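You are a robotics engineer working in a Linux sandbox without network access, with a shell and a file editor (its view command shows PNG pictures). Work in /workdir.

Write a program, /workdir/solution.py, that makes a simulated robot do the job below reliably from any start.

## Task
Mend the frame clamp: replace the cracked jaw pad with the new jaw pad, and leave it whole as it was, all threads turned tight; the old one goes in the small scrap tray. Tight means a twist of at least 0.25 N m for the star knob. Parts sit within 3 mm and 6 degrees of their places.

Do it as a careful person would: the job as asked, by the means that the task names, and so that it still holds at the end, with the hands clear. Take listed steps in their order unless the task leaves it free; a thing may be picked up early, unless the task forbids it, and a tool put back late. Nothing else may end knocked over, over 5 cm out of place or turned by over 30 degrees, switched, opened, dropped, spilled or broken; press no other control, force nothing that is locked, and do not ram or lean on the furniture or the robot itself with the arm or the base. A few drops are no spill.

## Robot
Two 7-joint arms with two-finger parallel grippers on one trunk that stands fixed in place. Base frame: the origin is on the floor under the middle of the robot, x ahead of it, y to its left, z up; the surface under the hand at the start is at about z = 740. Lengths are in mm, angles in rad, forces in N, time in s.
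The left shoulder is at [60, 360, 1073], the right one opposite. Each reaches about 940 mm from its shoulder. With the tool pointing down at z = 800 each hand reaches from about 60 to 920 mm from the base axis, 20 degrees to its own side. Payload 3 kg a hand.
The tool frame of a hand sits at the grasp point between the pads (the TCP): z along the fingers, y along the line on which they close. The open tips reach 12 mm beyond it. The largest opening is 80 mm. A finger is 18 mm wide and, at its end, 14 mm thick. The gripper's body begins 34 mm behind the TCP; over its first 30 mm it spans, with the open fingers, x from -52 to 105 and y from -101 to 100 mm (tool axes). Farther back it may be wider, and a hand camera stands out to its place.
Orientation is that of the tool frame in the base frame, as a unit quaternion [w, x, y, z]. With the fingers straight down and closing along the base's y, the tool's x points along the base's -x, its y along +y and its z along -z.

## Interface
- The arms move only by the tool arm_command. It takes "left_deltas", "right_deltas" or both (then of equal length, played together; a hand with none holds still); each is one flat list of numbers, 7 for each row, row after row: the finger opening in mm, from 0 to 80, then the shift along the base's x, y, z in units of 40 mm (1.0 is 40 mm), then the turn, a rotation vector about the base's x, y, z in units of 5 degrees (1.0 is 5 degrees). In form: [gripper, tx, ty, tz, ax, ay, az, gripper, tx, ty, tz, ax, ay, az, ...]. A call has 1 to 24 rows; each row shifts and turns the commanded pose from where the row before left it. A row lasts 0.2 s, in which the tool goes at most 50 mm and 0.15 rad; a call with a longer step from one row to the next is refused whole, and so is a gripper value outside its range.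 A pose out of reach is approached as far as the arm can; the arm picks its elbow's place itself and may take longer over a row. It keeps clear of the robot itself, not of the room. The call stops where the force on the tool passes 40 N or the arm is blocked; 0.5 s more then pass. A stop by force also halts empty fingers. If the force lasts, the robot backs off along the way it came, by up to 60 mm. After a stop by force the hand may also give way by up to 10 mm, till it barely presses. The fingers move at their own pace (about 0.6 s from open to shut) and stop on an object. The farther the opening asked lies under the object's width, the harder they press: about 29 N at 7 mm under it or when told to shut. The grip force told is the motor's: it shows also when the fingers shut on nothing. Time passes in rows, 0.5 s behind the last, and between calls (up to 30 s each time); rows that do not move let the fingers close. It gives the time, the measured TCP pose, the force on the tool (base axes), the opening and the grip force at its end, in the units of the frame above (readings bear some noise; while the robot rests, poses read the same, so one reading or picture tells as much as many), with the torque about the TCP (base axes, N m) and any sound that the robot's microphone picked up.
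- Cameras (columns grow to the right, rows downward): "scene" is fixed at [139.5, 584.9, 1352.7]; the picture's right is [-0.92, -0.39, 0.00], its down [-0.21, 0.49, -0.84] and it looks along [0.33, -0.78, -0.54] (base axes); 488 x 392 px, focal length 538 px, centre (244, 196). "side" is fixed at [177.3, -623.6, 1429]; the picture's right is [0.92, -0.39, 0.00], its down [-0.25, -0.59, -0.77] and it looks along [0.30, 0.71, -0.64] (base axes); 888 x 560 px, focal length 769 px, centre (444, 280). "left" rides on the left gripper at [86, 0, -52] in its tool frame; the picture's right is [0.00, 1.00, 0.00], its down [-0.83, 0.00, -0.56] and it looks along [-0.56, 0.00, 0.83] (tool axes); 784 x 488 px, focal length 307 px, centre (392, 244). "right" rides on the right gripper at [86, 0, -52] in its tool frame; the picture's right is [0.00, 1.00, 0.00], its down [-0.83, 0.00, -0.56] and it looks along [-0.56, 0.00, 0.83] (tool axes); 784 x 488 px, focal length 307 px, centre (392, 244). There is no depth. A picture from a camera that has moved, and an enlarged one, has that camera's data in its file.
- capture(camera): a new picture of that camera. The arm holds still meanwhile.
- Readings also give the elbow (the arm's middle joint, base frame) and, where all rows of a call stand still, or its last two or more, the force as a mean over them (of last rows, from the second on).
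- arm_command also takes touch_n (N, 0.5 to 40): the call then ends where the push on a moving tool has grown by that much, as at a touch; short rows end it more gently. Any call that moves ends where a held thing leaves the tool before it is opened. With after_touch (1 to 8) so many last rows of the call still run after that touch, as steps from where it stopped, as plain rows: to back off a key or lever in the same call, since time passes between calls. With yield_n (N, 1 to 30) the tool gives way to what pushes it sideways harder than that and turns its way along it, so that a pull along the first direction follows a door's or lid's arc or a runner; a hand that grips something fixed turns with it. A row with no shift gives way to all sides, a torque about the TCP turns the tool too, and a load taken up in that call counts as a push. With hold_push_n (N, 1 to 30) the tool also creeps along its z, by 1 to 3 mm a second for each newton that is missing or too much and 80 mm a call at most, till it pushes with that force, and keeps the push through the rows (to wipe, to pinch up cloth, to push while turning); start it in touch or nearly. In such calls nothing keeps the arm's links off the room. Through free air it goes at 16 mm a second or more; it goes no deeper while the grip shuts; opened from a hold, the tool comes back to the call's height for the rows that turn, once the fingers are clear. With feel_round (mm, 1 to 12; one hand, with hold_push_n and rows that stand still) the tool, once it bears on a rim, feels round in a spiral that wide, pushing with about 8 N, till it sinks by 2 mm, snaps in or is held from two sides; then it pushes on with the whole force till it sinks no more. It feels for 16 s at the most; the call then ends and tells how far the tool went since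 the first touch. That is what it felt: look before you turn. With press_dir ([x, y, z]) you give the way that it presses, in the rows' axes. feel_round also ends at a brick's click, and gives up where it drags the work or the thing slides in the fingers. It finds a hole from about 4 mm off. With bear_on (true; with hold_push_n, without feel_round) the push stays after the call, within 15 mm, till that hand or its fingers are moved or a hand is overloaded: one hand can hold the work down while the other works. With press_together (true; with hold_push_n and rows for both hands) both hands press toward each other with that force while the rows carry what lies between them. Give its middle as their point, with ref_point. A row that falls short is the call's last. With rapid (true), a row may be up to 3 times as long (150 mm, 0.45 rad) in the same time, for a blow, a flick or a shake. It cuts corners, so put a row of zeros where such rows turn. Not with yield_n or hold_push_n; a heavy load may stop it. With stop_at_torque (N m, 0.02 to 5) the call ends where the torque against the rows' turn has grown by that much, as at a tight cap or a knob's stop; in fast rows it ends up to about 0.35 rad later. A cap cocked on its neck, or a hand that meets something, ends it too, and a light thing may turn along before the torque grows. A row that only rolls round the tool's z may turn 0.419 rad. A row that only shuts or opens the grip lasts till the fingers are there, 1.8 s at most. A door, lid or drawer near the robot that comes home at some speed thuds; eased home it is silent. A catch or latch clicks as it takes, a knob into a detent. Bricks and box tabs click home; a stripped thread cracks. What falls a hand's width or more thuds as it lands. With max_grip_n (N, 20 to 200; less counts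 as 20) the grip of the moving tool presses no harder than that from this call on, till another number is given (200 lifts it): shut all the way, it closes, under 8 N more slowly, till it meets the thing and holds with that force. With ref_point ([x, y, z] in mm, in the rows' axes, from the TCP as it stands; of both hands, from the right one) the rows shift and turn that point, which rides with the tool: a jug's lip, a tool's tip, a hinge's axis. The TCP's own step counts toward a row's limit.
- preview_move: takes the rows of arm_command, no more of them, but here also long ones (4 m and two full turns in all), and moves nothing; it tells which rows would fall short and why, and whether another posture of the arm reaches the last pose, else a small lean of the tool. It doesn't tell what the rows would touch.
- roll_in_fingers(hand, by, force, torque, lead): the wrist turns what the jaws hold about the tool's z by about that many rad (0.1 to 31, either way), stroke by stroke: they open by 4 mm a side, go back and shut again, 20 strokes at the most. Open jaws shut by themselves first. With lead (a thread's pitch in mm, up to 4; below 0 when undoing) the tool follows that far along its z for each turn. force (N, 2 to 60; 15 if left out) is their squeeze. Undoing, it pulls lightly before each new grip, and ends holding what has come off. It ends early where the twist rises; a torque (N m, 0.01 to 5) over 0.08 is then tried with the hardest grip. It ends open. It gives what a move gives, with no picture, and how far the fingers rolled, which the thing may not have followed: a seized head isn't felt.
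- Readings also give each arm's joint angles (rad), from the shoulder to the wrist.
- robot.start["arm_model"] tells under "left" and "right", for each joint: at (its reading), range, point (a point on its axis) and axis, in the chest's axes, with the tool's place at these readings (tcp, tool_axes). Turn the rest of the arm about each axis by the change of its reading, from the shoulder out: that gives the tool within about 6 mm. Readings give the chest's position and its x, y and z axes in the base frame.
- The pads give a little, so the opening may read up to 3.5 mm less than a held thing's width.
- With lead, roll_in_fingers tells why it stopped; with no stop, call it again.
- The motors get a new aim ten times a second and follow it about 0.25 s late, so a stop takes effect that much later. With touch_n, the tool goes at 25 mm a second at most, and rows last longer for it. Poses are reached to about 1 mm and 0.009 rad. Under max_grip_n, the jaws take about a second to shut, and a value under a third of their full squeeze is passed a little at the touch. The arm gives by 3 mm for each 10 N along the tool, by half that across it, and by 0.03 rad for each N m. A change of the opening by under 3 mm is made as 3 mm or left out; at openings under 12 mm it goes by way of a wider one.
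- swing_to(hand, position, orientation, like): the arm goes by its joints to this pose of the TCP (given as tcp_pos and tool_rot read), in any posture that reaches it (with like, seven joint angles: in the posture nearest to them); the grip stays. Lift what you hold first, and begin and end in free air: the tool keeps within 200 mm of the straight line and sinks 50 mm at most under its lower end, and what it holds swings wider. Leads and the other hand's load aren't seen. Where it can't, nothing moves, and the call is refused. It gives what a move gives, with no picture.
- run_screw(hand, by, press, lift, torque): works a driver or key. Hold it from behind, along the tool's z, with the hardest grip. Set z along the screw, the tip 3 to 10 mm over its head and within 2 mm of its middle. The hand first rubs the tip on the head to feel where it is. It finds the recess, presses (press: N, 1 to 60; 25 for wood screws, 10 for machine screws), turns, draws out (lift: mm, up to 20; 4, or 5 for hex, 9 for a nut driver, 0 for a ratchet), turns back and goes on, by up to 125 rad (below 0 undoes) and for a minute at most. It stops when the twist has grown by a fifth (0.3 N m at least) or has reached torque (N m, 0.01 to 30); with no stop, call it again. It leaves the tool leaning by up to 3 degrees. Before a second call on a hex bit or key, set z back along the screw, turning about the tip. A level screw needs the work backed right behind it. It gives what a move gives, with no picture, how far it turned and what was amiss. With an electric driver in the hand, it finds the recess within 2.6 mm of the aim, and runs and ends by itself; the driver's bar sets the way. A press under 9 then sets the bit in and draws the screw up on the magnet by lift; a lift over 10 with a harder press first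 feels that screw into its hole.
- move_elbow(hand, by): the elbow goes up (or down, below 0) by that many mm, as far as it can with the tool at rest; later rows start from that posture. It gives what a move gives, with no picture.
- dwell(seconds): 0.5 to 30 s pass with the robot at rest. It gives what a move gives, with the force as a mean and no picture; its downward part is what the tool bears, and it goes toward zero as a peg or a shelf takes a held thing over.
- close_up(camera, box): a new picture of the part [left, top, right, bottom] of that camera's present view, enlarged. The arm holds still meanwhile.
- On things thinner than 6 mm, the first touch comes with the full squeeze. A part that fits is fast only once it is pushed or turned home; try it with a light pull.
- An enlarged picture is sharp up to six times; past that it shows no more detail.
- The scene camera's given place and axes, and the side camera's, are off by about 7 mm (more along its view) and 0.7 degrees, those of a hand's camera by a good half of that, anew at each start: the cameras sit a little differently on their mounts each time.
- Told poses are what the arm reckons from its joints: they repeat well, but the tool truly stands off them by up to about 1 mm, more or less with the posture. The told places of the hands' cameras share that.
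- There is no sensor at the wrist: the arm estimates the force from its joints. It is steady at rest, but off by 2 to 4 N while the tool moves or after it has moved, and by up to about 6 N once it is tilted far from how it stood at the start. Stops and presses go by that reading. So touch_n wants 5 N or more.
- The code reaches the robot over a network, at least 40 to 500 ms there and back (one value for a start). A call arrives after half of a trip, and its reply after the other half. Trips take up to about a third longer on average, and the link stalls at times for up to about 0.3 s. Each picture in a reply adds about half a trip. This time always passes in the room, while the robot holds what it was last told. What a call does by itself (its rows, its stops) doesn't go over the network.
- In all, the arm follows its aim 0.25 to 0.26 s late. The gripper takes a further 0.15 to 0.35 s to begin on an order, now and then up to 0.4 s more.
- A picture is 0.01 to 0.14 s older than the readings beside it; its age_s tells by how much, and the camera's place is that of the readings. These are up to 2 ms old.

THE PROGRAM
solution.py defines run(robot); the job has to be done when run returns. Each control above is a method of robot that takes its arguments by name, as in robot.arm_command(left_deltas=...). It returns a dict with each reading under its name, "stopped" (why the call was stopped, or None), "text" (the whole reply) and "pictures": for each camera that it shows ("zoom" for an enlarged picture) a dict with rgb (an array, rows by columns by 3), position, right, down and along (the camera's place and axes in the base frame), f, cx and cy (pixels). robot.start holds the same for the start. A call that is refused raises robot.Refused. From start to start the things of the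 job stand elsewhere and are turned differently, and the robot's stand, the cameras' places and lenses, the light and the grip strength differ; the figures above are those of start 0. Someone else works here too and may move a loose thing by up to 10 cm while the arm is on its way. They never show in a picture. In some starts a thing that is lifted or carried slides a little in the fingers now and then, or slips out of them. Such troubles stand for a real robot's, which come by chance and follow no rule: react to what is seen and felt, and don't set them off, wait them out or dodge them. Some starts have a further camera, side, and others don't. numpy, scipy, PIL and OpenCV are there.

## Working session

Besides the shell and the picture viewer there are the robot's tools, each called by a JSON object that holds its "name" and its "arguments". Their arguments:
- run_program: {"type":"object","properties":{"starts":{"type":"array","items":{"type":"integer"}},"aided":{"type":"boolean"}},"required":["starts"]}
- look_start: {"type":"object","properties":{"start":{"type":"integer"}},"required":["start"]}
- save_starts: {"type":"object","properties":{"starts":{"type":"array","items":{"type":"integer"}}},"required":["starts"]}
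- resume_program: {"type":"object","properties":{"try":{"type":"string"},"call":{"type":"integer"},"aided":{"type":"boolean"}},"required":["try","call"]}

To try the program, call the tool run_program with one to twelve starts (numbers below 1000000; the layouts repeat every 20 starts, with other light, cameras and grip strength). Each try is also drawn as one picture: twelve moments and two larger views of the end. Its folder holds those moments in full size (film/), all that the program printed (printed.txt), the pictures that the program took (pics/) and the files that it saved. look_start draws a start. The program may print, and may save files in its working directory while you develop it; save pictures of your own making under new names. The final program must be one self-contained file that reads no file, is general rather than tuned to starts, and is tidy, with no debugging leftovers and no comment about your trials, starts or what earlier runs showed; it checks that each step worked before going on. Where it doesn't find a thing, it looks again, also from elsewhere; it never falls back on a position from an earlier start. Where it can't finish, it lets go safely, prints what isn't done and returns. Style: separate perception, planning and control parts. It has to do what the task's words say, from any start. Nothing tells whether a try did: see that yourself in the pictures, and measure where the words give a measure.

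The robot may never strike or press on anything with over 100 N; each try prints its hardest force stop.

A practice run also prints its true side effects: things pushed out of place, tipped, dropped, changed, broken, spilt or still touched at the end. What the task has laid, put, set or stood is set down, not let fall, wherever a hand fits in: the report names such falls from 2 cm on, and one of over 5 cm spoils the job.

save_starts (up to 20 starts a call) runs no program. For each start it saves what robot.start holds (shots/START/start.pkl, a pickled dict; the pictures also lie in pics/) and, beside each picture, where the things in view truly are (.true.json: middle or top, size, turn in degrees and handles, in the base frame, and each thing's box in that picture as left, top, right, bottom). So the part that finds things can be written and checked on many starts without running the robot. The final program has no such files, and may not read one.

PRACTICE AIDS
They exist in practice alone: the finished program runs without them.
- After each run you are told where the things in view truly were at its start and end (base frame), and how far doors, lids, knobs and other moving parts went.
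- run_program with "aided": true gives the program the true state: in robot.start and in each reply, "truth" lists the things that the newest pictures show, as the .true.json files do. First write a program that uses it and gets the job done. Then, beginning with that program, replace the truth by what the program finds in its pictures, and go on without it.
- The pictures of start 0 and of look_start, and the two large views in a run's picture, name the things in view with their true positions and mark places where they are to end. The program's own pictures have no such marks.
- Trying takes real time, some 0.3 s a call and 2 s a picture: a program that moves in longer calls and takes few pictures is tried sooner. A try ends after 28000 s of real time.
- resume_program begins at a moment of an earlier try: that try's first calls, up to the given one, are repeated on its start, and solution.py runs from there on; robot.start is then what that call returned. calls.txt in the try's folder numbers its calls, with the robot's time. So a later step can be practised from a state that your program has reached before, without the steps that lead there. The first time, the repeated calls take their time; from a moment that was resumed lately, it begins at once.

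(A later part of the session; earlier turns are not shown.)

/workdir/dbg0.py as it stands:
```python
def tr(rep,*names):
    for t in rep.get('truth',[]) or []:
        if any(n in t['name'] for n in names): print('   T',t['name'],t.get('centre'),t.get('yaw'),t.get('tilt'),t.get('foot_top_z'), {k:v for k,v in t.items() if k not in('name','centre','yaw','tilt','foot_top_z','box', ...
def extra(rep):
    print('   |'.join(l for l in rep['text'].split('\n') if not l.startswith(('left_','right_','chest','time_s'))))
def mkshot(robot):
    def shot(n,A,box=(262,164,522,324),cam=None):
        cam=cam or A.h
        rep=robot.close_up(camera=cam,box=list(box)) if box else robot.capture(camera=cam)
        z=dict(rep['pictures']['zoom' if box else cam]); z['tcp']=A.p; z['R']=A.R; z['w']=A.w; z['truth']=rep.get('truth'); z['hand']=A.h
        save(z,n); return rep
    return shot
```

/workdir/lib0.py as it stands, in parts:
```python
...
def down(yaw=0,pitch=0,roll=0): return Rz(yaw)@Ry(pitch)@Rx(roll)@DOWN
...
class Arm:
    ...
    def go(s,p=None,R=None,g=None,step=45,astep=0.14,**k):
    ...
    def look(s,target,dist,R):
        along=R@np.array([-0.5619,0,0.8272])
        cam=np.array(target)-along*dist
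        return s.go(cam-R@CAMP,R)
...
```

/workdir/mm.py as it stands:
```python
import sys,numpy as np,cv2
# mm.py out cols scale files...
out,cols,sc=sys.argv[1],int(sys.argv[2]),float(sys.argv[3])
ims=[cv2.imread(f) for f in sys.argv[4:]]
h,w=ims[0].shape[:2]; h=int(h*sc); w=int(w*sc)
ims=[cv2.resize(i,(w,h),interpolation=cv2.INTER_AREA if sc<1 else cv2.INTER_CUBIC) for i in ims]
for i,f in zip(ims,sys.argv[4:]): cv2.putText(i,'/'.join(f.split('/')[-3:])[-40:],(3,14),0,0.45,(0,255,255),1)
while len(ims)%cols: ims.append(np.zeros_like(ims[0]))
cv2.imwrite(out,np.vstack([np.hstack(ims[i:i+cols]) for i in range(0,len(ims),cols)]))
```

{"name": "resume_program", "arguments": {"try": "007_start0", "call": 161, "aided": true}}

```text
start 0: the program ran to its end; ended at 646 s after 42 calls; force stops 0; side effects: none; picture: runs/008_start0/film.png
truly, at the start (base frame, mm): new jaw pad middle [386.0, 81.0, 764.0], turned -54.0 degrees; clamp upper jaw middle [490.0, -17.0, 810.0], turned -90.0 degrees; thrust washer middle [490.0, -31.0, 822.0], turned -90.0 degrees; star knob middle [489.0, -31.0, 839.0], turned -90.0 degrees; cracked jaw pad middle [490.0, 20.0, 784.0], turned -90.0 degrees; clamp scrap top [520.0, -235.0, 753.0], turned -90.0 degrees; small scrap tray middle [520.0, -235.0, 763.0], turned -90.0 degrees; clamp lower jaw middle [490.0, -53.0, 792.0], turned -90.0 degrees; frame clamp kit board middle [445.0, -30.0, 751.0], turned -90.0 degrees; frame clamp leaflet middle [777.0, -75.0, 873.0], turned -92.0 degrees; green crew t-shirt middle [644.0, 509.0, 797.0], its own corners (two of the hem, then the upper outer ends) [[553.0, 545.0, 746.0], [592.0, 515.0, 745.0], [537.0, 420.0, 754.0], [555.0, 480.0, 745.0]], the middle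 of its top edge [682.0, 504.0, 841.0], 11% lying open; folded green t-shirt middle [674.0, -544.0, 769.0], turned -89.0 degrees; folded green t-shirt middle [691.0, -539.0, 749.0], turned -91.0 degrees; shirt basket middle [640.0, 510.0, 762.0], turned 90.0 degrees
truly, at the end (base frame, mm): new jaw pad middle [490.0, 19.0, 784.0], turned -89.0 degrees; clamp upper jaw middle [490.0, -17.0, 810.0], turned -90.0 degrees; thrust washer middle [489.0, -31.0, 822.0], turned -180.0 degrees; star knob middle [490.0, -32.0, 839.0], turned -24.0 degrees; cracked jaw pad middle [517.0, -235.0, 768.0], turned 0.0 degrees; clamp scrap top [520.0, -235.0, 753.0], turned -90.0 degrees; clamp lower jaw middle [490.0, -53.0, 792.0], turned -89.0 degrees; frame clamp kit board middle [445.0, -30.0, 751.0], turned -90.0 degrees; small scrap tray middle [520.0, -235.0, 763.0], turned -90.0 degrees; frame clamp leaflet middle [777.0, -75.0, 873.0], turned -92.0 degrees; folded green t-shirt middle [674.0, -544.0, 769.0], turned -89.0 degrees; folded green t-shirt middle [691.0, -539.0, 749.0], turned -91.0 degrees
.0 0 [832.0, 860.0] {}
   T clamp lower jaw [489.0, -53.0, 792.0] -90.0 0 [748.0, 836.0] {}
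back           t=454.7 p=[490.9 -28.9 850.5] ypr=[144.25  -0.4    0.25] w=45.9 gf=28.7 F=[-0.9  1.4 -2.7] T=[ 0.16 -0.24  0.05] q=[0.768, 0.429, -0.033, 2.103, 0.035, 0.616, -3.056] stop=None
   T star knob [490.0, -30.0, 846.0] 144.0 0 [832.0, 860.0] {}
   T clamp lower jaw [490.0, -53.0, 792.0] -90.0 0 [749.0, 835.0] {}
   T star knob [491.0, -30.0, 846.0] 144.0 0 [832.0, 860.0] {}
   T clamp lower jaw [490.0, -53.0, 792.0] -91.0 0 [749.0, 835.0] {}
reset          t=461.1 p=[490.6 -29.2 850.6] ypr=[ 6.509e+01 -2.500e-01 -3.000e-02] w=61.9 gf=0.0 F=[-1.2 -1.2 -1.6] T=[ 0.16 -0.05  0.06] q=[-0.476, 1.412, 1.457, 1.997, -1.475, 1.408, -3.644] stop=None
roll           t=524.2 p=[489.  -30.6 845.3] ypr=[85.54  0.71 -0.43] w=72.8 gf=0.0 F=[-2.5 -2.1  0. ] T=[ 0.27 -0.23  0.05] q=[-0.271, 0.819, 1.051, 2.047, -0.965, 0.867, -3.447] stop=None
fingers rolled: 15.359   |strokes: 6
   T star knob [489.0, -32.0, 843.0] -21.0 0 [829.0, 857.0] {}
   T clamp lower jaw [489.0, -53.0, 792.0] -90.0 0 [749.0, 835.0] {}
roll           t=588.4 p=[491.9 -29.4 841.8] ypr=[94.46  0.98 -0.12] w=70.0 gf=0.1 F=[-1.4 -0.7 -0.4] T=[ 0.1  -0.15 -0.11] q=[-0.201, 0.747, 0.956, 2.053, -0.867, 0.798, -3.349] stop=None
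fingers rolled: 15.533   |strokes: 6
   T star knob [491.0, -29.0, 840.0] 166.0 0 [826.0, 854.0] {}
   T clamp lower jaw [490.0, -52.0, 792.0] -90.0 0 [749.0, 835.0] {}
roll           t=623.4 p=[489.8 -29.8 841.1] ypr=[-94.47  -0.58   1.64] w=69.7 gf=0.0 F=[-0.7 -1.2 -0.5] T=[ 0.14 -0.09 -0.08] q=[0.293, 0.487, 0.435, 2.115, -0.38, 0.581, -0.649] stop=the twist at the wrist rose to the torque asked for
fingers rolled: 3.211   |strokes: 4   |stopped: the twist at the wrist rose to the torque asked for
   T star knob [490.0, -32.0, 839.0] -24.0 0 [825.0, 853.0] {}
   T clamp lower jaw [490.0, -53.0, 792.0] -89.0 0 [749.0, 835.0] {}
[490, 20, 880] [ 0.1 -0.9  0. ]
[490, 20, 880] [0.  0.3 0. ]
[490, 20, 880] [0.  0.3 0. ]
[490.5, 20, 880] [-0.1 -0.5  0.2]
[490.5, 20, 880] [-0.7  0.5 -0.2]
[490.5, 20, 880] [-0.2 -0.6  0.1]
[491, 20, 880] [ 0.3 -0.2 -0.1]
[491, 20, 880] [ 0.2 -0.2 -0.1]
[491, 20, 880] [-0.1  0.8  0. ]
[491, 20.3, 880] [ 0.2 -0.3  0. ]
[491, 20.3, 880] [ 0.2 -0.3 -0.1]
[491, 20.3, 880] [-0.1  0.6  0.1]
[490, 20, 860] [-0.5 -0.2  0.8]
[490, 20, 860] [-0.2 -0.4 -0.9]
[490, 20, 860] [0.9 0.  0.5]
[490.8  20.  860.5]
[490.8  20.  860.5]
[490.8  20.  860.5]
[490.8  20.  860.5]
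```

```bash
cd /workdir; cut -c1-330 runs/008_start0/printed.txt | sed 's/q=\[[^]]*\]//'
```

```text
centred        t=445.3 p=[490.2 -31.9 850.9] ypr=[ 0.34 -0.35  0.46] w=45.9 gf=28.8 F=[ 0.1 -3.1  1.6] T=[ 0.55 -0.03 -0.01]  stop=None
   T star knob [489.0, -32.0, 846.0] 0.0 0 [832.0, 860.0] {}
   T clamp lower jaw [489.0, -53.0, 792.0] -90.0 0 [749.0, 835.0] {}
{'step': 24}   t=447.1 p=[488.7 -31.2 851. ] ypr=[-71.77  -0.3    0.36] w=45.9 gf=29.2 F=[-1.2 -1.2 -0.5] T=[ 0.3  -0.32 -0.01]  stop=None
   T star knob [489.0, -31.0, 846.0] -72.0 0 [832.0, 860.0] {}
   T clamp lower jaw [490.0, -53.0, 792.0] -90.0 0 [749.0, 835.0] {}
{'step': 24, 'rapid': True} t=448.9 p=[489.5 -29.  850.9] ypr=[-143.75   -0.69    0.26] w=45.9 gf=28.5 F=[-1.1  0.  -1. ] T=[ 0.01 -0.52 -0.03]  stop=None
   T star knob [489.0, -30.0, 846.0] -144.0 1 [832.0, 861.0] {}
   T clamp lower jaw [490.0, -53.0, 792.0] -90.0 1 [749.0, 836.0] {}
{'step': 8.5}  t=451.9 p=[491.1 -28.9 850.5] ypr=[144.25  -0.51   0.28] w=45.9 gf=29.4 F=[-1.9  2.3  0.1] T=[ 0.23 -0.2  -0.02]  stop=None
   T star knob [491.0, -30.0, 846.0] 144.0 0 [832.0, 860.0] {}
   T clamp lower jaw [490.0, -53.0, 792.0] -90.0 0 [749.0, 835.0] {}
pull           t=453.3 p=[490.7 -29.3 850.8] ypr=[ 1.4425e+02 -3.3000e-01  1.1000e-01] w=45.9 gf=29.2 F=[ 0.3  0.1 -6. ] T=[ 0.25 -0.37  0.  ]  stop=None
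   T star knob [490.0, -30.0, 846.0] 144.0 0 [832.0, 860.0] {}
   T clamp lower jaw [489.0, -53.0, 792.0] -90.0 0 [748.0, 836.0] {}
back           t=454.7 p=[490.9 -28.9 850.5] ypr=[144.25  -0.4    0.25] w=45.9 gf=28.7 F=[-0.9  1.4 -2.7] T=[ 0.16 -0.24  0.05]  stop=None
   T star knob [490.0, -30.0, 846.0] 144.0 0 [832.0, 860.0] {}
   T clamp lower jaw [490.0, -53.0, 792.0] -90.0 0 [749.0, 835.0] {}
   T star knob [491.0, -30.0, 846.0] 144.0 0 [832.0, 860.0] {}
   T clamp lower jaw [490.0, -53.0, 792.0] -91.0 0 [749.0, 835.0] {}
reset          t=461.1 p=[490.6 -29.2 850.6] ypr=[ 6.509e+01 -2.500e-01 -3.000e-02] w=61.9 gf=0.0 F=[-1.2 -1.2 -1.6] T=[ 0.16 -0.05  0.06]  stop=None
roll           t=524.2 p=[489.  -30.6 845.3] ypr=[85.54  0.71 -0.43] w=72.8 gf=0.0 F=[-2.5 -2.1  0. ] T=[ 0.27 -0.23  0.05]  stop=None
fingers rolled: 15.359   |strokes: 6
   T star knob [489.0, -32.0, 843.0] -21.0 0 [829.0, 857.0] {}
   T clamp lower jaw [489.0, -53.0, 792.0] -90.0 0 [749.0, 835.0] {}
roll           t=588.4 p=[491.9 -29.4 841.8] ypr=[94.46  0.98 -0.12] w=70.0 gf=0.1 F=[-1.4 -0.7 -0.4] T=[ 0.1  -0.15 -0.11]  stop=None
fingers rolled: 15.533   |strokes: 6
   T star knob [491.0, -29.0, 840.0] 166.0 0 [826.0, 854.0] {}
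   T clamp lower jaw [490.0, -52.0, 792.0] -90.0 0 [749.0, 835.0] {}
roll           t=623.4 p=[489.8 -29.8 841.1] ypr=[-94.47  -0.58   1.64] w=69.7 gf=0.0 F=[-0.7 -1.2 -0.5] T=[ 0.14 -0.09 -0.08]  stop=the twist at the wrist rose to the torque asked for
fingers rolled: 3.211   |strokes: 4   |stopped: the twist at the wrist rose to the torque asked for
   T star knob [490.0, -32.0, 839.0] -24.0 0 [825.0, 853.0] {}
   T clamp lower jaw [490.0, -53.0, 792.0] -89.0 0 [749.0, 835.0] {}
[490, 20, 880] [ 0.1 -0.9  0. ]
[490, 20, 880] [0.  0.3 0. ]
[490, 20, 880] [0.  0.3 0. ]
[490.5, 20, 880] [-0.1 -0.5  0.2]
[490.5, 20, 880] [-0.7  0.5 -0.2]
[490.5, 20, 880] [-0.2 -0.6  0.1]
[491, 20, 880] [ 0.3 -0.2 -0.1]
[491, 20, 880] [ 0.2 -0.2 -0.1]
[491, 20, 880] [-0.1  0.8  0. ]
[491, 20.3, 880] [ 0.2 -0.3  0. ]
[491, 20.3, 880] [ 0.2 -0.3 -0.1]
[491, 20.3, 880] [-0.1  0.6  0.1]
[490, 20, 860] [-0.5 -0.2  0.8]
[490, 20, 860] [-0.2 -0.4 -0.9]
[490, 20, 860] [0.9 0.  0.5]
[490.8  20.  860.5]
[490.8  20.  860.5]
[490.8  20.  860.5]
[490.8  20.  860.5]
```

```bash
mkdir -p /workdir/src && cd /workdir/src && cat > a_geom.py <<'E'
"""Mend the frame clamp: swap the cracked jaw pad for the new one.

Parts of this file: geometry, models, perception, planning, control, the job.
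Lengths are in mm and angles in degrees; a pose is a 4 x 4 matrix.
"""
import itertools

import cv2
import numpy as np
from scipy.spatial.transform import Rotation


# ============================================================== geometry

def shift(x=0.0, y=0.0, z=0.0):
    pose = np.eye(4)
    pose[:3, 3] = x, y, z
    return pose


def turn(axis, degrees):
    pose = np.eye(4)
    pose[:3, :3] = Rotation.from_euler(axis, degrees, degrees=True).as_matrix()
    return pose


def nudge(step):
    """The pose of a shift (mm) and a rotation vector (rad)."""
    pose = shift(*step[:3])
    pose[:3, :3] = Rotation.from_rotvec(step[3:]).as_matrix()
    return pose


def inverse(pose):
    return np.linalg.inv(pose)


def apply(pose, points):
    return np.asarray(points, float) @ pose[:3, :3].T + pose[:3, 3]


def rotation_vector(matrix):
    return Rotation.from_matrix(matrix[:3, :3]).as_rotvec()


def unit(vectors):
    return vectors / np.maximum(np.linalg.norm(vectors, axis=-1, keepdims=True), 1e-9)


def dot(a, b):
    return np.sum(a * b, axis=-1)


def wrap(angle, period=360.0):
    return (angle + period / 2) % period - period / 2


def heading(pose, axis=0):
    return float(np.degrees(np.arctan2(pose[1, axis], pose[0, axis])))


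def angle_between(a, b):
    return float(np.degrees(np.arccos(np.clip(dot(unit(a), unit(b)), -1, 1))))


def lean(pose):
    """How far the z axis of a pose is from straight up."""
    return angle_between(pose[:3, 2], np.array([0.0, 0.0, 1.0]))


def at_height(pose, z):
    return shift(z=z - pose[2, 3]) @ pose


def gap_xy(a, b):
    return float(np.linalg.norm(a[:2, 3] - b[:2, 3]))


E
cat > b_models.py <<'E'
# ================================================================ models

class Shape:
    """A surface as triangles, and points along its edges.

    A row of `edges` holds the point, the edge's direction, the normals of the
    two faces that meet there, the length it stands for, the radius by which the
    edge is rounded, and whether it shows also where it is no outline.
    """

    SPACING = 1.5

    def __init__(self, triangles, edges):
        self.triangles = np.asarray(triangles, float).reshape(-1, 3, 3)
        self.edges = np.asarray(edges, float).reshape(-1, 15)
        self.corners = np.unique(self.triangles.reshape(-1, 3).round(3), axis=0)

    def __add__(self, other):
        return Shape(np.concatenate([self.triangles, other.triangles]),
                     np.concatenate([self.edges, other.edges]))

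    def placed(self, pose):
        edges = self.edges.copy()
        edges[:, :3] = apply(pose, edges[:, :3])
        for column in (3, 6, 9):
            edges[:, column:column + 3] = edges[:, column:column + 3] @ pose[:3, :3].T
        return Shape(apply(pose, self.triangles), edges)

    def without_edges(self, where):
        return Shape(self.triangles, self.edges[~where(*self.edges[:, :3].T)])

    @classmethod
    def edge_rows(cls, a, b, normal_a, normal_b, radius, sharp):
        length = np.linalg.norm(b - a)
        if length < 1e-6:
            return []
        count = int(np.ceil(length / cls.SPACING))
        return [[*(a + (b - a) * (i + 0.5) / count), *((b - a) / length),
                 *normal_a, *normal_b, length / count, radius, sharp] for i in range(count)]


def loft(rings, radius=0.0, caps=True, sharp_from=35.0):
    """A solid through closed rings that run anticlockwise and follow each other along z."""
    rings = np.asarray(rings, float)
    ahead = np.roll(rings, -1, axis=1)
    normals = unit(np.cross(ahead[1:] - rings[:-1], rings[1:] - ahead[:-1]))
    triangles = [np.stack([rings[:-1], ahead[:-1], ahead[1:]], 2).reshape(-1, 3, 3),
                 np.stack([rings[:-1], ahead[1:], rings[1:]], 2).reshape(-1, 3, 3)]
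    if caps:
        middles = np.broadcast_to(rings.mean(1, keepdims=True), rings.shape)
        triangles += [np.stack([middles[0], ahead[0], rings[0]], 1),
                      np.stack([middles[-1], rings[-1], ahead[-1]], 1)]
        up = np.broadcast_to([0.0, 0.0, 1.0], normals[:1].shape)
        bands = np.concatenate([-up, normals, up])
    else:
        bands = np.concatenate([normals[-1:], normals])
    edges = []

    def add(a, b, normal_a, normal_b):
        sharp = dot(normal_a, normal_b) < np.cos(np.radians(sharp_from))
        edges.extend(Shape.edge_rows(a, b, normal_a, normal_b, radius * sharp, sharp))

    for i, k in np.ndindex(len(bands) - 1, rings.shape[1]):
        add(rings[i, k], ahead[i, k], bands[i, k], bands[i + 1, k])
    for i, k in np.ndindex(normals.shape[:2]):
        add(rings[i, k], rings[i + 1, k], normals[i, k - 1], normals[i, k])
    return Shape(np.concatenate(triangles), edges)


def marking(points, normal, closed=False):
    """A line that lies on a face with this normal."""
    points = np.asarray(points, float)
    ends = np.roll(points, -1, axis=0) if closed else points[1:]
    return Shape([], [row for a, b in zip(points, ends)
                      for row in Shape.edge_rows(a, b, normal, normal, 0.0, True)])


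def ring(radius, z, x=0.0, count=40):
    angle = np.linspace(0, 2 * np.pi, count, endpoint=False)
    return np.stack([x + radius * np.cos(angle), radius * np.sin(angle), np.full(count, z)], 1)


def turned(profile, x=0.0, count=40, **options):
    return loft([ring(radius, z, x, count) for radius, z in profile], **options)


def oblong(x0, x1, y0, y1, z, corner=0.0):
    steps = np.linspace(0, 90, 7) if corner else [0]
    centres = [(x1 - corner, y1 - corner), (x0 + corner, y1 - corner),
               (x0 + corner, y0 + corner), (x1 - corner, y0 + corner)]
    return [(x + corner * np.cos(a), y + corner * np.sin(a), z)
            for i, (x, y) in enumerate(centres) for a in np.radians(90 * i + np.array(steps))]


def block(x0, x1, y0, y1, z0, z1, radius=0.0, corner=0.0):
    return loft([oblong(x0, x1, y0, y1, z, corner) for z in (z0, z1)], radius)


E
cat > d_percep.py <<'E'
# ============================================================ perception

class Body:
    """A shape at a pose in the base frame, or in the tool frame if it rides with the hand.

    `slack` tells how far a fit may move it: along its x, y, z (mm) and about
    them (degrees). A body without slack only hides what lies behind it.
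    """

    def __init__(self, shape, pose, slack=None, in_hand=False):
        self.shape, self.pose, self.slack, self.in_hand = shape, pose.copy(), slack, in_hand
        self.support = 0.0


class Camera:
    """Where a hand's camera truly sits, relative to where it is said to sit."""

    def __init__(self):
        self.correction = np.eye(4)


class View:
    """A picture of a hand's camera, with the tool's pose and opening at that moment."""

    def __init__(self, picture, camera, tool, opening):
        self.rgb = picture["rgb"]
        self.f, self.centre = picture["f"], np.array([picture["cx"], picture["cy"]]) - 0.5
        axes = np.stack([picture[k] for k in ("right", "down", "along")], 1)
        self.told = shift(*picture["position"])
        self.told[:3, :3] = Rotation.from_matrix(axes).as_matrix()
        self.camera, self.tool, self.opening = camera, tool, opening
        self.drift = np.eye(4)
        self.grain = max(0.8, 0.45 * self.f / HAND_FOCAL)
        self.image = cv2.GaussianBlur(np.sqrt(self.rgb.astype(np.float32) + 4) * 16, (0, 0), 0.8)
        self.maps = {}

    def pose(self, in_hand=False):
        """The camera's pose in the base frame, or in the tool frame."""
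        if in_hand:
            return inverse(self.tool) @ self.told @ self.camera.correction
        return self.told @ self.drift @ self.camera.correction

    def seen(self, body):
        """A body's pose in the camera's frame."""
        return inverse(self.pose(body.in_hand)) @ body.pose

    def pixels(self, points):
        return self.centre + self.f * points[..., :2] / np.maximum(points[..., 2:], 1.0)

    def shows(self, pixels, margin=3):
        size = np.array(self.rgb.shape[1::-1])
        return np.all((pixels > margin) & (pixels < size - 1 - margin), axis=-1)

    def on_level(self, pixel, z):
        """The point at height z that a pixel shows."""
        pose = self.pose()
        ray = pose[:3, :3] @ np.append((np.asarray(pixel) - self.centre) / self.f, 1.0)
        return pose[:3, 3] + ray * (z - pose[2, 3]) / min(ray[2], -0.05)

    def fingers(self):
        return [Body(FINGER, turn("z", side) @ shift(y=self.opening / 2), in_hand=True)
                for side in (0, 180)]

    def silhouette(self, bodies):
        mask = np.zeros(self.rgb.shape[:2], np.uint8)
        for body in bodies:
            triangles = apply(self.seen(body), body.shape.triangles)
            triangles = triangles[triangles[:, :, 2].min(1) > 5]
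            for corners in self.pixels(triangles).round().astype(np.int32):
                cv2.fillConvexPoly(mask, corners, 1)
        return mask.astype(bool)


def hidden(points, triangles, clear=1.2):
    """Which points lie behind one of the triangles, all in the camera's frame."""
    a, b, c = triangles.transpose(1, 0, 2)
    normals = np.cross(b - a, c - a)
    facing = dot(normals, a) < 0
    a, b, c, normals = (part[facing] for part in (a, b, c, normals))
    inside = (points @ np.cross(a, b).T <= 0) & (points @ np.cross(b, c).T <= 0)
    inside &= points @ np.cross(c, a).T <= 0
    i, k = np.nonzero(inside)
    share = dot(a[k], normals[k]) / np.minimum(dot(points[i], normals[k]), -1e-9)
    behind = (share > 0) & ((1 - share) * np.linalg.norm(points[i], axis=1) > clear)
    return np.bincount(i[behind], minlength=len(points)) > 0


def visible_edges(view, body, covers):
    """The edge points of a body that a view shows, in the camera's frame.

    Gives the points, their directions, the length each stands for, and
    whether it is part of an outline.
    """
    pose = view.seen(body)
    eye = inverse(pose)[:3, 3]
    edges = body.shape.edges
    sight = eye - edges[:, :3]
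    front_a, front_b = dot(edges[:, 6:9], sight) > 0, dot(edges[:, 9:12], sight) > 0
    outline = front_a != front_b
    keep = outline | (front_a & (edges[:, 14] > 0))
    edges, sight, outline = edges[keep], unit(sight[keep]), outline[keep]
    along, radius = edges[:, 3:6], edges[:, 13:14]
    middle = unit(edges[:, 6:9] + edges[:, 9:12])
    across = np.cross(along, sight)
    length = edges[:, 12] * np.linalg.norm(across, axis=1)
    across = unit(across) * np.sign(dot(across, middle))[:, None]
    axis = edges[:, :3] - radius * middle / np.maximum(dot(middle, edges[:, 6:9]), 0.5)[:, None]
    points = apply(pose, axis + radius * np.where(outline[:, None], across, middle))
    keep = (points[:, 2] > 10) & view.shows(view.pixels(points)) & (length > 0.05)
    sharp = apply(pose, edges[:, :3])
    if keep.any():
        keep[keep] = ~hidden(sharp[keep], apply(pose, body.shape.triangles), 2.5)
    if keep.any() and len(covers):
        keep[keep] = ~hidden(points[keep], covers)
    return points[keep], along[keep] @ pose[:3, :3].T, length[keep], outline[keep]


def covering(view, bodies):
    """The triangles of these bodies in the camera's frame."""
    return np.concatenate([np.zeros((0, 3, 3))]
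                          + [apply(view.seen(body), body.shape.triangles) for body in bodies])


def image_normals(view, points, along):
    tangent = unit(view.pixels(points + 0.1 * along) - view.pixels(points))
    return np.stack([-tangent[:, 1], tangent[:, 0]], 1)


def find_edges(view, points, along, reach):
    """Looks across each model edge for an edge in the picture, up to `reach` mm away.

    Gives the normal of the plane through the camera and the edge that was
    found, and how clear that edge is (0 to 1).
    """
    pixels, normal = view.pixels(points), image_normals(view, points, along)
    tangent = np.stack([normal[:, 1], -normal[:, 0]], 1)
    span = np.maximum(reach * view.f / points[:, 2], 1.5)[:, None]
    pitch = view.grain / 2
    half = int(np.ceil(span.max() / pitch)) + 3
    steps = np.arange(-half, half + 1) * pitch
    line = pixels[:, None] + steps[None, :, None] * normal[:, None]
    profile = sum(cv2.remap(view.image, (line + side * view.grain * tangent[:, None]).astype(np.float32),
                            None, cv2.INTER_LINEAR, borderMode=cv2.BORDER_REPLICATE)
                  for side in (-2, -1, 0, 1, 2)) / 5
    change = np.linalg.norm(profile[:, 4:] - profile[:, :-4], axis=2)
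    before, here, after = change[:, :-2], change[:, 1:-1], change[:, 2:]
    steps = steps[3:-3]
    peak = (here >= before) & (here > after) & (np.abs(steps) <= span)
    merit = peak * here / (here + 3 * FAINT_EDGE) * np.exp(-0.7 * (steps / span) ** 2)
    rows, best = np.arange(len(points)), merit.argmax(1)
    before, here, after = before[rows, best], here[rows, best], after[rows, best]
    offset = steps[best] + pitch * 0.5 * (after - before) / np.maximum(2 * here - before - after, 1e-3)
    clarity = (merit[rows, best] > 0) * here ** 2 / (here ** 2 + FAINT_EDGE ** 2)
    found = pixels + np.clip(offset, -span[:, 0], span[:, 0])[:, None] * normal - view.centre
    return unit(np.column_stack([normal, -dot(found, normal) / view.f])), clarity


def motion_rows(planes, points, frame):
    """How the distances of points from planes change as a frame that carries them moves."""
    return np.hstack([planes @ frame[:3, :3], np.cross(points - frame[:3, 3], planes) @ frame[:3, :3]])


def fit(views, bodies, reaches=(2.5, 1.5, 0.9, 0.6), gauges=None):
    """Moves the bodies that have slack until their edges lie on those in the pictures.

    With `gauges` (bodies of known pose for each view) the camera's mount is fitted too.
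    Sets each body's support: the share of its visible edges that the pictures confirm.
    """
    free = [body for body in bodies if body.slack is not None]
    unknowns = [(body, "pose", body.slack) for body in free]
    if gauges:
        unknowns.append((views[0].camera, "correction", MOUNT_SLACK))
    if len(views) > 1:
        unknowns += [(view, "drift", ARM_SLACK) for view in views]
    column = {id(owner): 6 * i for i, (owner, _, _) in enumerate(unknowns)}
    sigma = np.concatenate([[*slack[:3], *np.radians(slack[3:])] for _, _, slack in unknowns])
    stiffness = 1 / np.maximum(sigma, 1e-5) ** 2
    travelled = np.zeros(len(sigma))
    for reach in reaches:
        sights = []
        for index, view in enumerate(views):
            for body in free + (gauges[index] if gauges else []):
                others = [b for b in bodies + view.fingers() if b is not body]
                points, along, length, outline = visible_edges(view, body, covering(view, others))
                if len(points):
                    planes, clarity = find_edges(view, points, along, reach)
                    sights.append((view, body, apply(inverse(view.seen(body)), points), planes,
                                   length * np.where(outline, 1.0, 0.5), clarity))
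        for _ in range(4):
            normal, pull = np.diag(stiffness), -stiffness * travelled
            for view, body, local, planes, length, clarity in sights:
                pose = view.seen(body)
                points = apply(pose, local)
                miss = dot(planes, points)
                rows = np.zeros((len(points), len(sigma)))
                movers = [(body, pose, 1), (view.camera, np.eye(4), -1)]
                for owner, frame, sign in movers + ([] if body.in_hand else [(view, np.eye(4), -1)]):
                    if id(owner) in column:
                        rows[:, column[id(owner)]:][:, :6] = sign * motion_rows(planes, points, frame)
                weight = length * clarity / (1 + (miss / (0.35 * reach)) ** 2) / EDGE_SPREAD ** 2
                normal += rows.T @ (rows * weight[:, None])
                pull -= rows.T @ (weight * miss)
            step = np.linalg.solve(normal, pull)
            travelled += step
            for owner, name, _ in unknowns:
                setattr(owner, name, getattr(owner, name) @ nudge(step[column[id(owner)]:][:6]))
    for body in free:
        confirmed = total = 0.0
        for view, seen, local, planes, length, clarity in sights:
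            if seen is body:
                points = apply(view.seen(body), local)
                allowed = np.maximum(0.4, 0.8 * points[:, 2] / view.f)
                confirmed += np.sum(length * clarity * (np.abs(dot(planes, points)) < allowed))
                total += length.sum()
        body.support = confirmed / max(total, 25.0)
    return sights


E
cat > c_parts.py <<'E'
HAND_FOCAL = 307.0
FAINT_EDGE = 7.0
EDGE_SPREAD = 0.8
MOUNT_SLACK = (4, 4, 4, 0.5, 0.5, 0.5)
ARM_SLACK = (0.3, 0.3, 0.3, 0.04, 0.04, 0.04)
FINGER = loft([oblong(-10.5, 10.5, 16, 27, -26), oblong(-9, 9, 8, 15, -7)]) + block(-9, 9, 0, 14, -7, 12)
E
cd ..; cat > dev.py <<'E'
import pickle,numpy as np,cv2,sys
def load(*mods):
    g={}
    exec(''.join(open(f'/workdir/src/{m}.py').read() for m in mods),g); return g
import glob,os
globals().update(load(*[os.path.basename(f)[:-3] for f in sorted(glob.glob('/workdir/src/[a-z]_*.py'))]))
NOMINAL=np.eye(4); NOMINAL[:3,:3]=np.array([[0,1,0],[-0.8272,0,-0.5619],[-0.5619,0,0.8272]]).T; NOMINAL[:3,3]=[87,0,-51.7]
def mkview(path,cam,w=None):
    p=pickle.load(open(path,'rb'))
    if 'tcp' in p:
        T=np.eye(4); T[:3,:3]=p['R']; T[:3,3]=p['tcp']; v=View(p,cam,T,p['w'])
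    else:
        v=View(p,cam,np.eye(4),w or 80); v.tool=v.told@inverse(NOMINAL)
    v.name=os.path.basename(path)[:-4]
    return v
def draw(view,bodies,sc=1,fing=False,crop=None):
    im=cv2.resize(view.rgb[:,:,::-1].copy(),None,fx=sc,fy=sc,interpolation=cv2.INTER_CUBIC)
    al=bodies+view.fingers()
    for b in (al if fing else bodies):
        pts,along,l,o=visible_edges(view,b,covering(view,[x for x in al if x is not b]))
        for (u,v),oo in zip((view.pixels(pts)+0.5)*sc-0.5,o):
            cv2.circle(im,(int(round(u*16)),int(round(v*16))),14,(255,0,255) if oo else (255,255,0),-1,cv2.LINE_AA,4)
    if crop: im=im[crop[1]*sc:crop[3]*sc,crop[0]*sc:crop[2]*sc].copy()
    cv2.putText(im,getattr(view,'name',''),(3,14),0,0.5,(0,255,255),1)
    return im
def sheet(ims,cols,out='v/a.png',sc=1):
    ims=list(ims); h,w=ims[0].shape[:2]
    ims=[cv2.resize(i,(int(w*sc),int(h*sc)),interpolation=cv2.INTER_AREA) for i in ims]
    while len(ims)%cols: ims.append(np.zeros_like(ims[0]))
    cv2.imwrite(out,np.vstack([np.hstack(ims[i:i+cols]) for i in range(0,len(ims),cols)]))
def show(T): return f"{np.round(T[:3,3],2)} rv={np.round(np.degrees(rotation_vector(T)),2)}"
E
cat > t1.py <<'E'
from dev import *
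cam=Camera()
for n in ['006_start0/low_a','006_start0/low_b','006_start0/low_c','007_start0/w_over','007_start0/new_in','007_start0/new_set']:
    v=mkview(f'runs/{n}.pkl',cam); print(n,show(v.pose(True)),v.f,v.centre)
import pickle
for s in range(4):
    st=pickle.load(open(f'shots/{s}/start.pkl','rb'))
    for h in ('left','right'):
        q=st[h+'_tool_rot']; T=shift(*st[h+'_tcp_pos']); T[:3,:3]=Rotation.from_quat(q[1:]+q[:1]).as_matrix()
        print(s,h,show(View(st['pictures'][h],cam,T,80).pose(True)))
E
python3 t1.py
```

```text
006_start0/low_a [ 87.1    0.53 -51.6 ] rv=[-26.59 -26.9   87.07] 925.4 [391.5 243.5]
006_start0/low_b [ 86.31   0.17 -51.55] rv=[-26.66 -26.76  87.04] 925.4 [391.5 243.5]
006_start0/low_c [ 86.18   0.92 -51.87] rv=[-26.68 -26.73  87.21] 925.4 [391.5 243.5]
007_start0/w_over [ 8.700e+01  2.000e-02 -5.112e+01] rv=[-26.83 -26.79  87.06] 802.0 [ 391.5 -114.5]
007_start0/new_in [ 86.68  -0.84 -51.58] rv=[-26.8  -26.87  87.06] 668.6 [391.5 -13.6]
007_start0/new_set [ 86.5   -0.57 -51.3 ] rv=[-26.69 -26.9   87.05] 306.9 [391.5 243.5]
0 left [ 86.9   0.2 -51.7] rv=[-26.74 -26.82  87.08]
0 right [ 87.1  -0.2 -51.7] rv=[-26.81 -26.74  87.12]
1 left [ 86.2   -0.43 -51.73] rv=[-26.79 -26.91  87.14]
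1 right [ 86.   -0.1 -51.6] rv=[-26.76 -26.87  87.1 ]
2 left [ 86.6  -0.6 -51.5] rv=[-26.83 -26.84  86.98]
2 right [ 86.3   -0.13 -51.9 ] rv=[-26.82 -26.87  87.03]
3 left [ 86.2   -0.25 -51.37] rv=[-26.79 -26.92  87.12]
3 right [ 85.9  -0.3 -51.4] rv=[-26.82 -26.84  87.01]
```

```bash
cd /workdir; cat > e7.py <<'E'
def run(robot):
    L=Arm(robot,'left'); R=Arm(robot,'right'); shot=mkshot(robot)
    R.go([400,-480,1084])
    L.go([480,-20,900],down(0))
    cmd=np.zeros(3); rng=np.random.default_rng(0)
    for i in range(14):
        d=rng.normal(size=3)*(0.4 if i<8 else 3)*(i>0); cmd+=d
        n=1 if i<11 else 4
        L.rows([(80,d/n,np.zeros(3))]*n)
        rep=shot(f's{i}',L,(312,170,472,270)); 
        print(i,np.round(cmd,2),np.round(L.p-cmd,2),np.round(rep['pictures']['zoom']['position']-cmd,2),np.round(rep['pictures']['zoom']['along'],4))
    L.go([330,130,900],down(0))
    for w in (80,50,20,0):
        L.go(g=w); L.go(); shot(f'f{w}',L,(200,268,584,488))
    L.go(g=20); L.go(); shot('fz',L,(312,330,472,430))
    for y in (-100,-45,0,45,100):
        L.go([480,-20,930],down(y/2),g=40); L.look([490,-25,810],175,down(y)); shot(f'c{y}',L,(212,110,572,334))
E
cat lib0.py dbg0.py e7.py > solution.py
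```

```text
(no output)
```

{"name": "run_program", "arguments": {"starts": [0], "aided": true}}

```text
start 0: the program ran to its end; ended at 67 s after 61 calls; force stops 0; side effects: none; picture: runs/009_start0/film.png
truly, at the start (base frame, mm): new jaw pad middle [386.0, 81.0, 764.0], turned -54.0 degrees; clamp upper jaw middle [490.0, -17.0, 810.0], turned -90.0 degrees; thrust washer middle [490.0, -31.0, 822.0], turned -90.0 degrees; star knob middle [489.0, -31.0, 839.0], turned -90.0 degrees; cracked jaw pad middle [490.0, 20.0, 784.0], turned -90.0 degrees; clamp scrap top [520.0, -235.0, 753.0], turned -90.0 degrees; small scrap tray middle [520.0, -235.0, 763.0], turned -90.0 degrees; clamp lower jaw middle [490.0, -53.0, 792.0], turned -90.0 degrees; frame clamp kit board middle [445.0, -30.0, 751.0], turned -90.0 degrees; frame clamp leaflet middle [777.0, -75.0, 873.0], turned -92.0 degrees; green crew t-shirt middle [644.0, 509.0, 797.0], its own corners (two of the hem, then the upper outer ends) [[553.0, 545.0, 746.0], [592.0, 515.0, 745.0], [537.0, 420.0, 754.0], [555.0, 480.0, 745.0]], the middle of its top edge [682.0, 504.0, 841.0], 11% lying open; folded green t-shirt middle [674.0, -544.0, 769.0], turned -89.0 degrees; folded green t-shirt middle [691.0, -539.0, 749.0], turned -91.0 degrees; shirt basket middle [640.0, 510.0, 762.0], turned 90.0 degrees
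truly, at the end (base frame, mm): new jaw pad middle [386.0, 81.0, 764.0], turned -54.0 degrees; clamp upper jaw middle [490.0, -17.0, 810.0], turned -90.0 degrees; thrust washer middle [490.0, -31.0, 822.0], turned -90.0 degrees; star knob middle [489.0, -31.0, 839.0], turned -90.0 degrees; cracked jaw pad middle [490.0, 20.0, 784.0], turned -90.0 degrees; clamp scrap top [520.0, -235.0, 753.0], turned -90.0 degrees; clamp lower jaw middle [490.0, -53.0, 792.0], turned -90.0 degrees; frame clamp kit board middle [445.0, -30.0, 751.0], turned -90.0 degrees; small scrap tray middle [520.0, -235.0, 763.0], turned -90.0 degrees; frame clamp leaflet middle [777.0, -75.0, 873.0], turned -92.0 degrees; folded green t-shirt middle [674.0, -544.0, 769.0], turned -89.0 degrees; folded green t-shirt middle [691.0, -539.0, 749.0], turned -91.0 degrees
0 [0. 0. 0.] [479.5 -19.8 900.3] [392.6 -19.6 951.8] [ 5.615e-01 -8.000e-04 -8.274e-01]
1 [ 0.04 -0.21  0.14] [479.46 -19.69 900.06] [392.56 -19.39 951.66] [ 5.615e-01 -8.000e-04 -8.274e-01]
2 [ 0.56  0.16 -0.14] [479.94 -19.46 900.44] [393.04 -19.46 952.04] [ 5.614e-01 -8.000e-04 -8.276e-01]
3 [ 0.06 -0.08 -0.12] [479.24 -20.12 900.22] [392.64 -19.62 952.02] [ 5.612e-01 -7.000e-04 -8.277e-01]
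4 [-0.87 -0.17 -0.62] [479.27 -20.13 899.92] [392.47 -19.63 951.52] [ 0.5615 -0.001  -0.8275]
5 [-1.17 -0.39 -0.75] [479.67 -19.81 900.15] [392.77 -19.41 951.75] [ 0.5615 -0.001  -0.8274]
6 [-1.    0.03 -0.8 ] [479.5  -20.23 900.2 ] [392.6  -19.83 951.8 ] [ 0.5616 -0.001  -0.8274]
7 [-0.45 -0.24 -0.66] [480.05 -19.36 899.86] [393.15 -19.36 951.46] [ 5.613e-01 -5.000e-04 -8.277e-01]
8 [ 2.26  0.04 -2.89] [479.64 -20.14 900.09] [392.64 -19.64 951.79] [ 5.615e-01 -7.000e-04 -8.275e-01]
9 [-0.51 -1.33 -2.23] [479.41 -19.67 900.63] [392.61 -19.47 952.03] [ 5.613e-01 -7.000e-04 -8.276e-01]
10 [-3.54 -1.96 -2.7 ] [479.84 -20.24 899.8 ] [392.74 -20.24 951.3 ] [ 0.5615 -0.0011 -0.8274]
11 [-1.92 -1.31 -1.64] [480.02 -19.09 899.94] [392.82 -18.99 951.64] [ 0.5616 -0.0012 -0.8274]
12 [-3.88 -1.7   0.71] [479.68 -19.7  900.39] [392.68 -19.5  951.89] [ 0.5614 -0.0015 -0.8276]
13 [ 0.6  -5.48  5.26] [479.7  -19.62 899.54] [392.8  -19.42 952.24] [ 0.5615 -0.0009 -0.8274]
```

```bash
cd /workdir; R=runs/009_start0; cat $R/printed.txt; python3 mm.py v/a.png 2 1 $R/f80.png $R/f20.png $R/fz.png $R/s0.png
```

```text
0 [0. 0. 0.] [479.5 -19.8 900.3] [392.6 -19.6 951.8] [ 5.615e-01 -8.000e-04 -8.274e-01]
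1 [ 0.04 -0.21  0.14] [479.46 -19.69 900.06] [392.56 -19.39 951.66] [ 5.615e-01 -8.000e-04 -8.274e-01]
2 [ 0.56  0.16 -0.14] [479.94 -19.46 900.44] [393.04 -19.46 952.04] [ 5.614e-01 -8.000e-04 -8.276e-01]
3 [ 0.06 -0.08 -0.12] [479.24 -20.12 900.22] [392.64 -19.62 952.02] [ 5.612e-01 -7.000e-04 -8.277e-01]
4 [-0.87 -0.17 -0.62] [479.27 -20.13 899.92] [392.47 -19.63 951.52] [ 0.5615 -0.001  -0.8275]
5 [-1.17 -0.39 -0.75] [479.67 -19.81 900.15] [392.77 -19.41 951.75] [ 0.5615 -0.001  -0.8274]
6 [-1.    0.03 -0.8 ] [479.5  -20.23 900.2 ] [392.6  -19.83 951.8 ] [ 0.5616 -0.001  -0.8274]
7 [-0.45 -0.24 -0.66] [480.05 -19.36 899.86] [393.15 -19.36 951.46] [ 5.613e-01 -5.000e-04 -8.277e-01]
8 [ 2.26  0.04 -2.89] [479.64 -20.14 900.09] [392.64 -19.64 951.79] [ 5.615e-01 -7.000e-04 -8.275e-01]
9 [-0.51 -1.33 -2.23] [479.41 -19.67 900.63] [392.61 -19.47 952.03] [ 5.613e-01 -7.000e-04 -8.276e-01]
10 [-3.54 -1.96 -2.7 ] [479.84 -20.24 899.8 ] [392.74 -20.24 951.3 ] [ 0.5615 -0.0011 -0.8274]
11 [-1.92 -1.31 -1.64] [480.02 -19.09 899.94] [392.82 -18.99 951.64] [ 0.5616 -0.0012 -0.8274]
12 [-3.88 -1.7   0.71] [479.68 -19.7  900.39] [392.68 -19.5  951.89] [ 0.5614 -0.0015 -0.8276]
13 [ 0.6  -5.48  5.26] [479.7  -19.62 899.54] [392.8  -19.42 952.24] [ 0.5615 -0.0009 -0.8274]
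```

View /workdir/v/a.png

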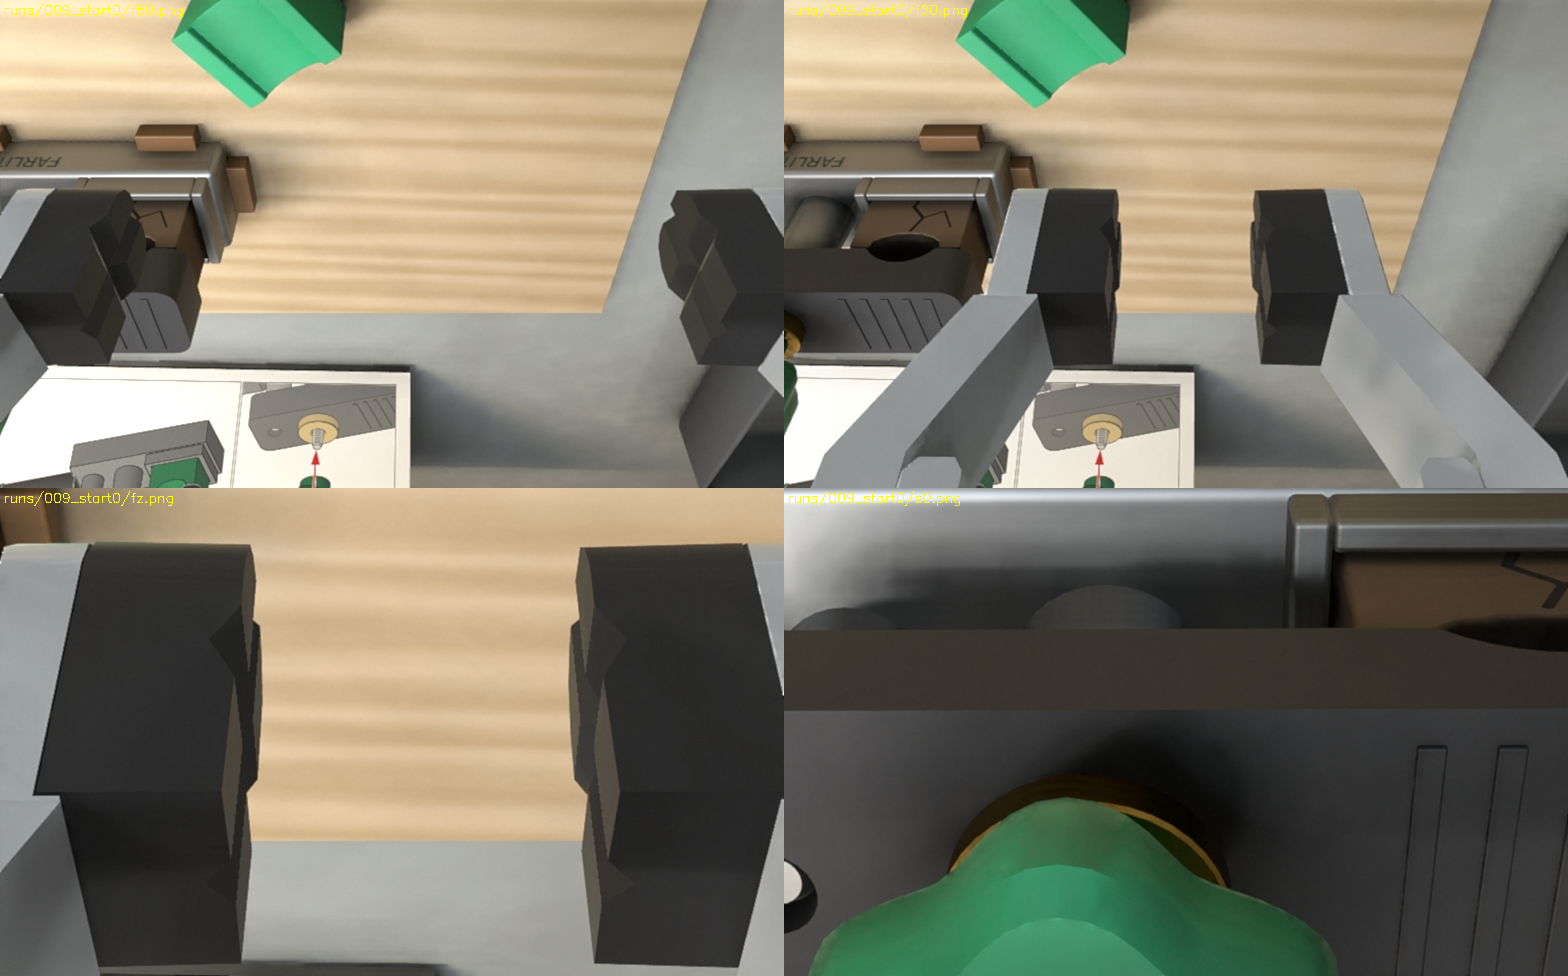

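```bash
cd /workdir; cat > t2.py <<'E'
from dev import *
cam=Camera()
rng=np.random.default_rng(0); cmd=np.zeros(3); C=[]
for i in range(14):
    cmd=cmd+rng.normal(size=3)*(0.4 if i<8 else 3)*(i>0); C.append(cmd)
V=[mkview(f'runs/009_start0/s{i}.pkl',cam) for i in range(14)]
g=[cv2.cvtColor(v.rgb,cv2.COLOR_RGB2GRAY).astype(np.float32) for v in V]
out=[]
def track(i,u,v,hw,hh):
    t=g[0][v-hh:v+hh+1,u-hw:u+hw+1]; r=cv2.matchTemplate(g[i],t,cv2.TM_CCOEFF_NORMED); y,x=np.unravel_index(r.argmax(),r.shape)
    f=lambda a,b,c:0.5*(c-a)/(2*b-a-c)
    return np.array([x+hw+f(*r[y,x-1:x+2]),y+hh+f(*r[y-1:y+2,x])])
for i,v in enumerate(V):
    p=track(i,680,260,70,50)
    a=v.on_level(p,819)
    t=v.told.copy(); v.told=shift(*C[i])@V[0].told if i else t
    b=v.on_level(p,819); v.told=t
    t=v.told.copy(); v.told=shift(*(v.tool[:3,3]-V[0].tool[:3,3]))@V[0].told
    c=v.on_level(p,819); v.told=t
    out.append([*a[:2],*b[:2],*c[:2]])
out=np.array(out); print(np.round(out-out.mean(0),2)); print(out.std(0))
E
python3 t2.py
```

```text
[[-0.11  0.57 -0.02  0.6  -0.04  0.63]
 [-0.07  0.58  0.15  0.43 -0.06  0.52]
 [-0.03  0.44 -0.47  0.29  0.02  0.69]
 [-0.05  0.48 -0.05  0.48 -0.38  0.17]
 [ 0.07  0.77  0.46  0.93 -0.02  0.55]
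 [ 0.07  0.77  0.03  0.66  0.07  0.65]
 [ 0.06  0.76  0.13  1.06  0.05  0.64]
 [-0.03  0.53 -0.22  0.36  0.05  0.73]
 [-0.03  0.7   0.04  0.77  0.04  0.41]
 [ 0.03  0.7   0.02  0.54  0.1   0.78]
 [ 0.01  0.44  0.25  1.28  0.26  0.75]
 [ 0.18  0.54  0.14  0.06  0.41  0.72]
 [ 0.04  0.43  0.04  0.46  0.25  0.62]
 [-0.15 -7.72 -0.5  -7.93 -0.75 -7.87]]
[0.07998283 2.1438821  0.24836258 2.22228505 0.27076534 2.18755561]
```

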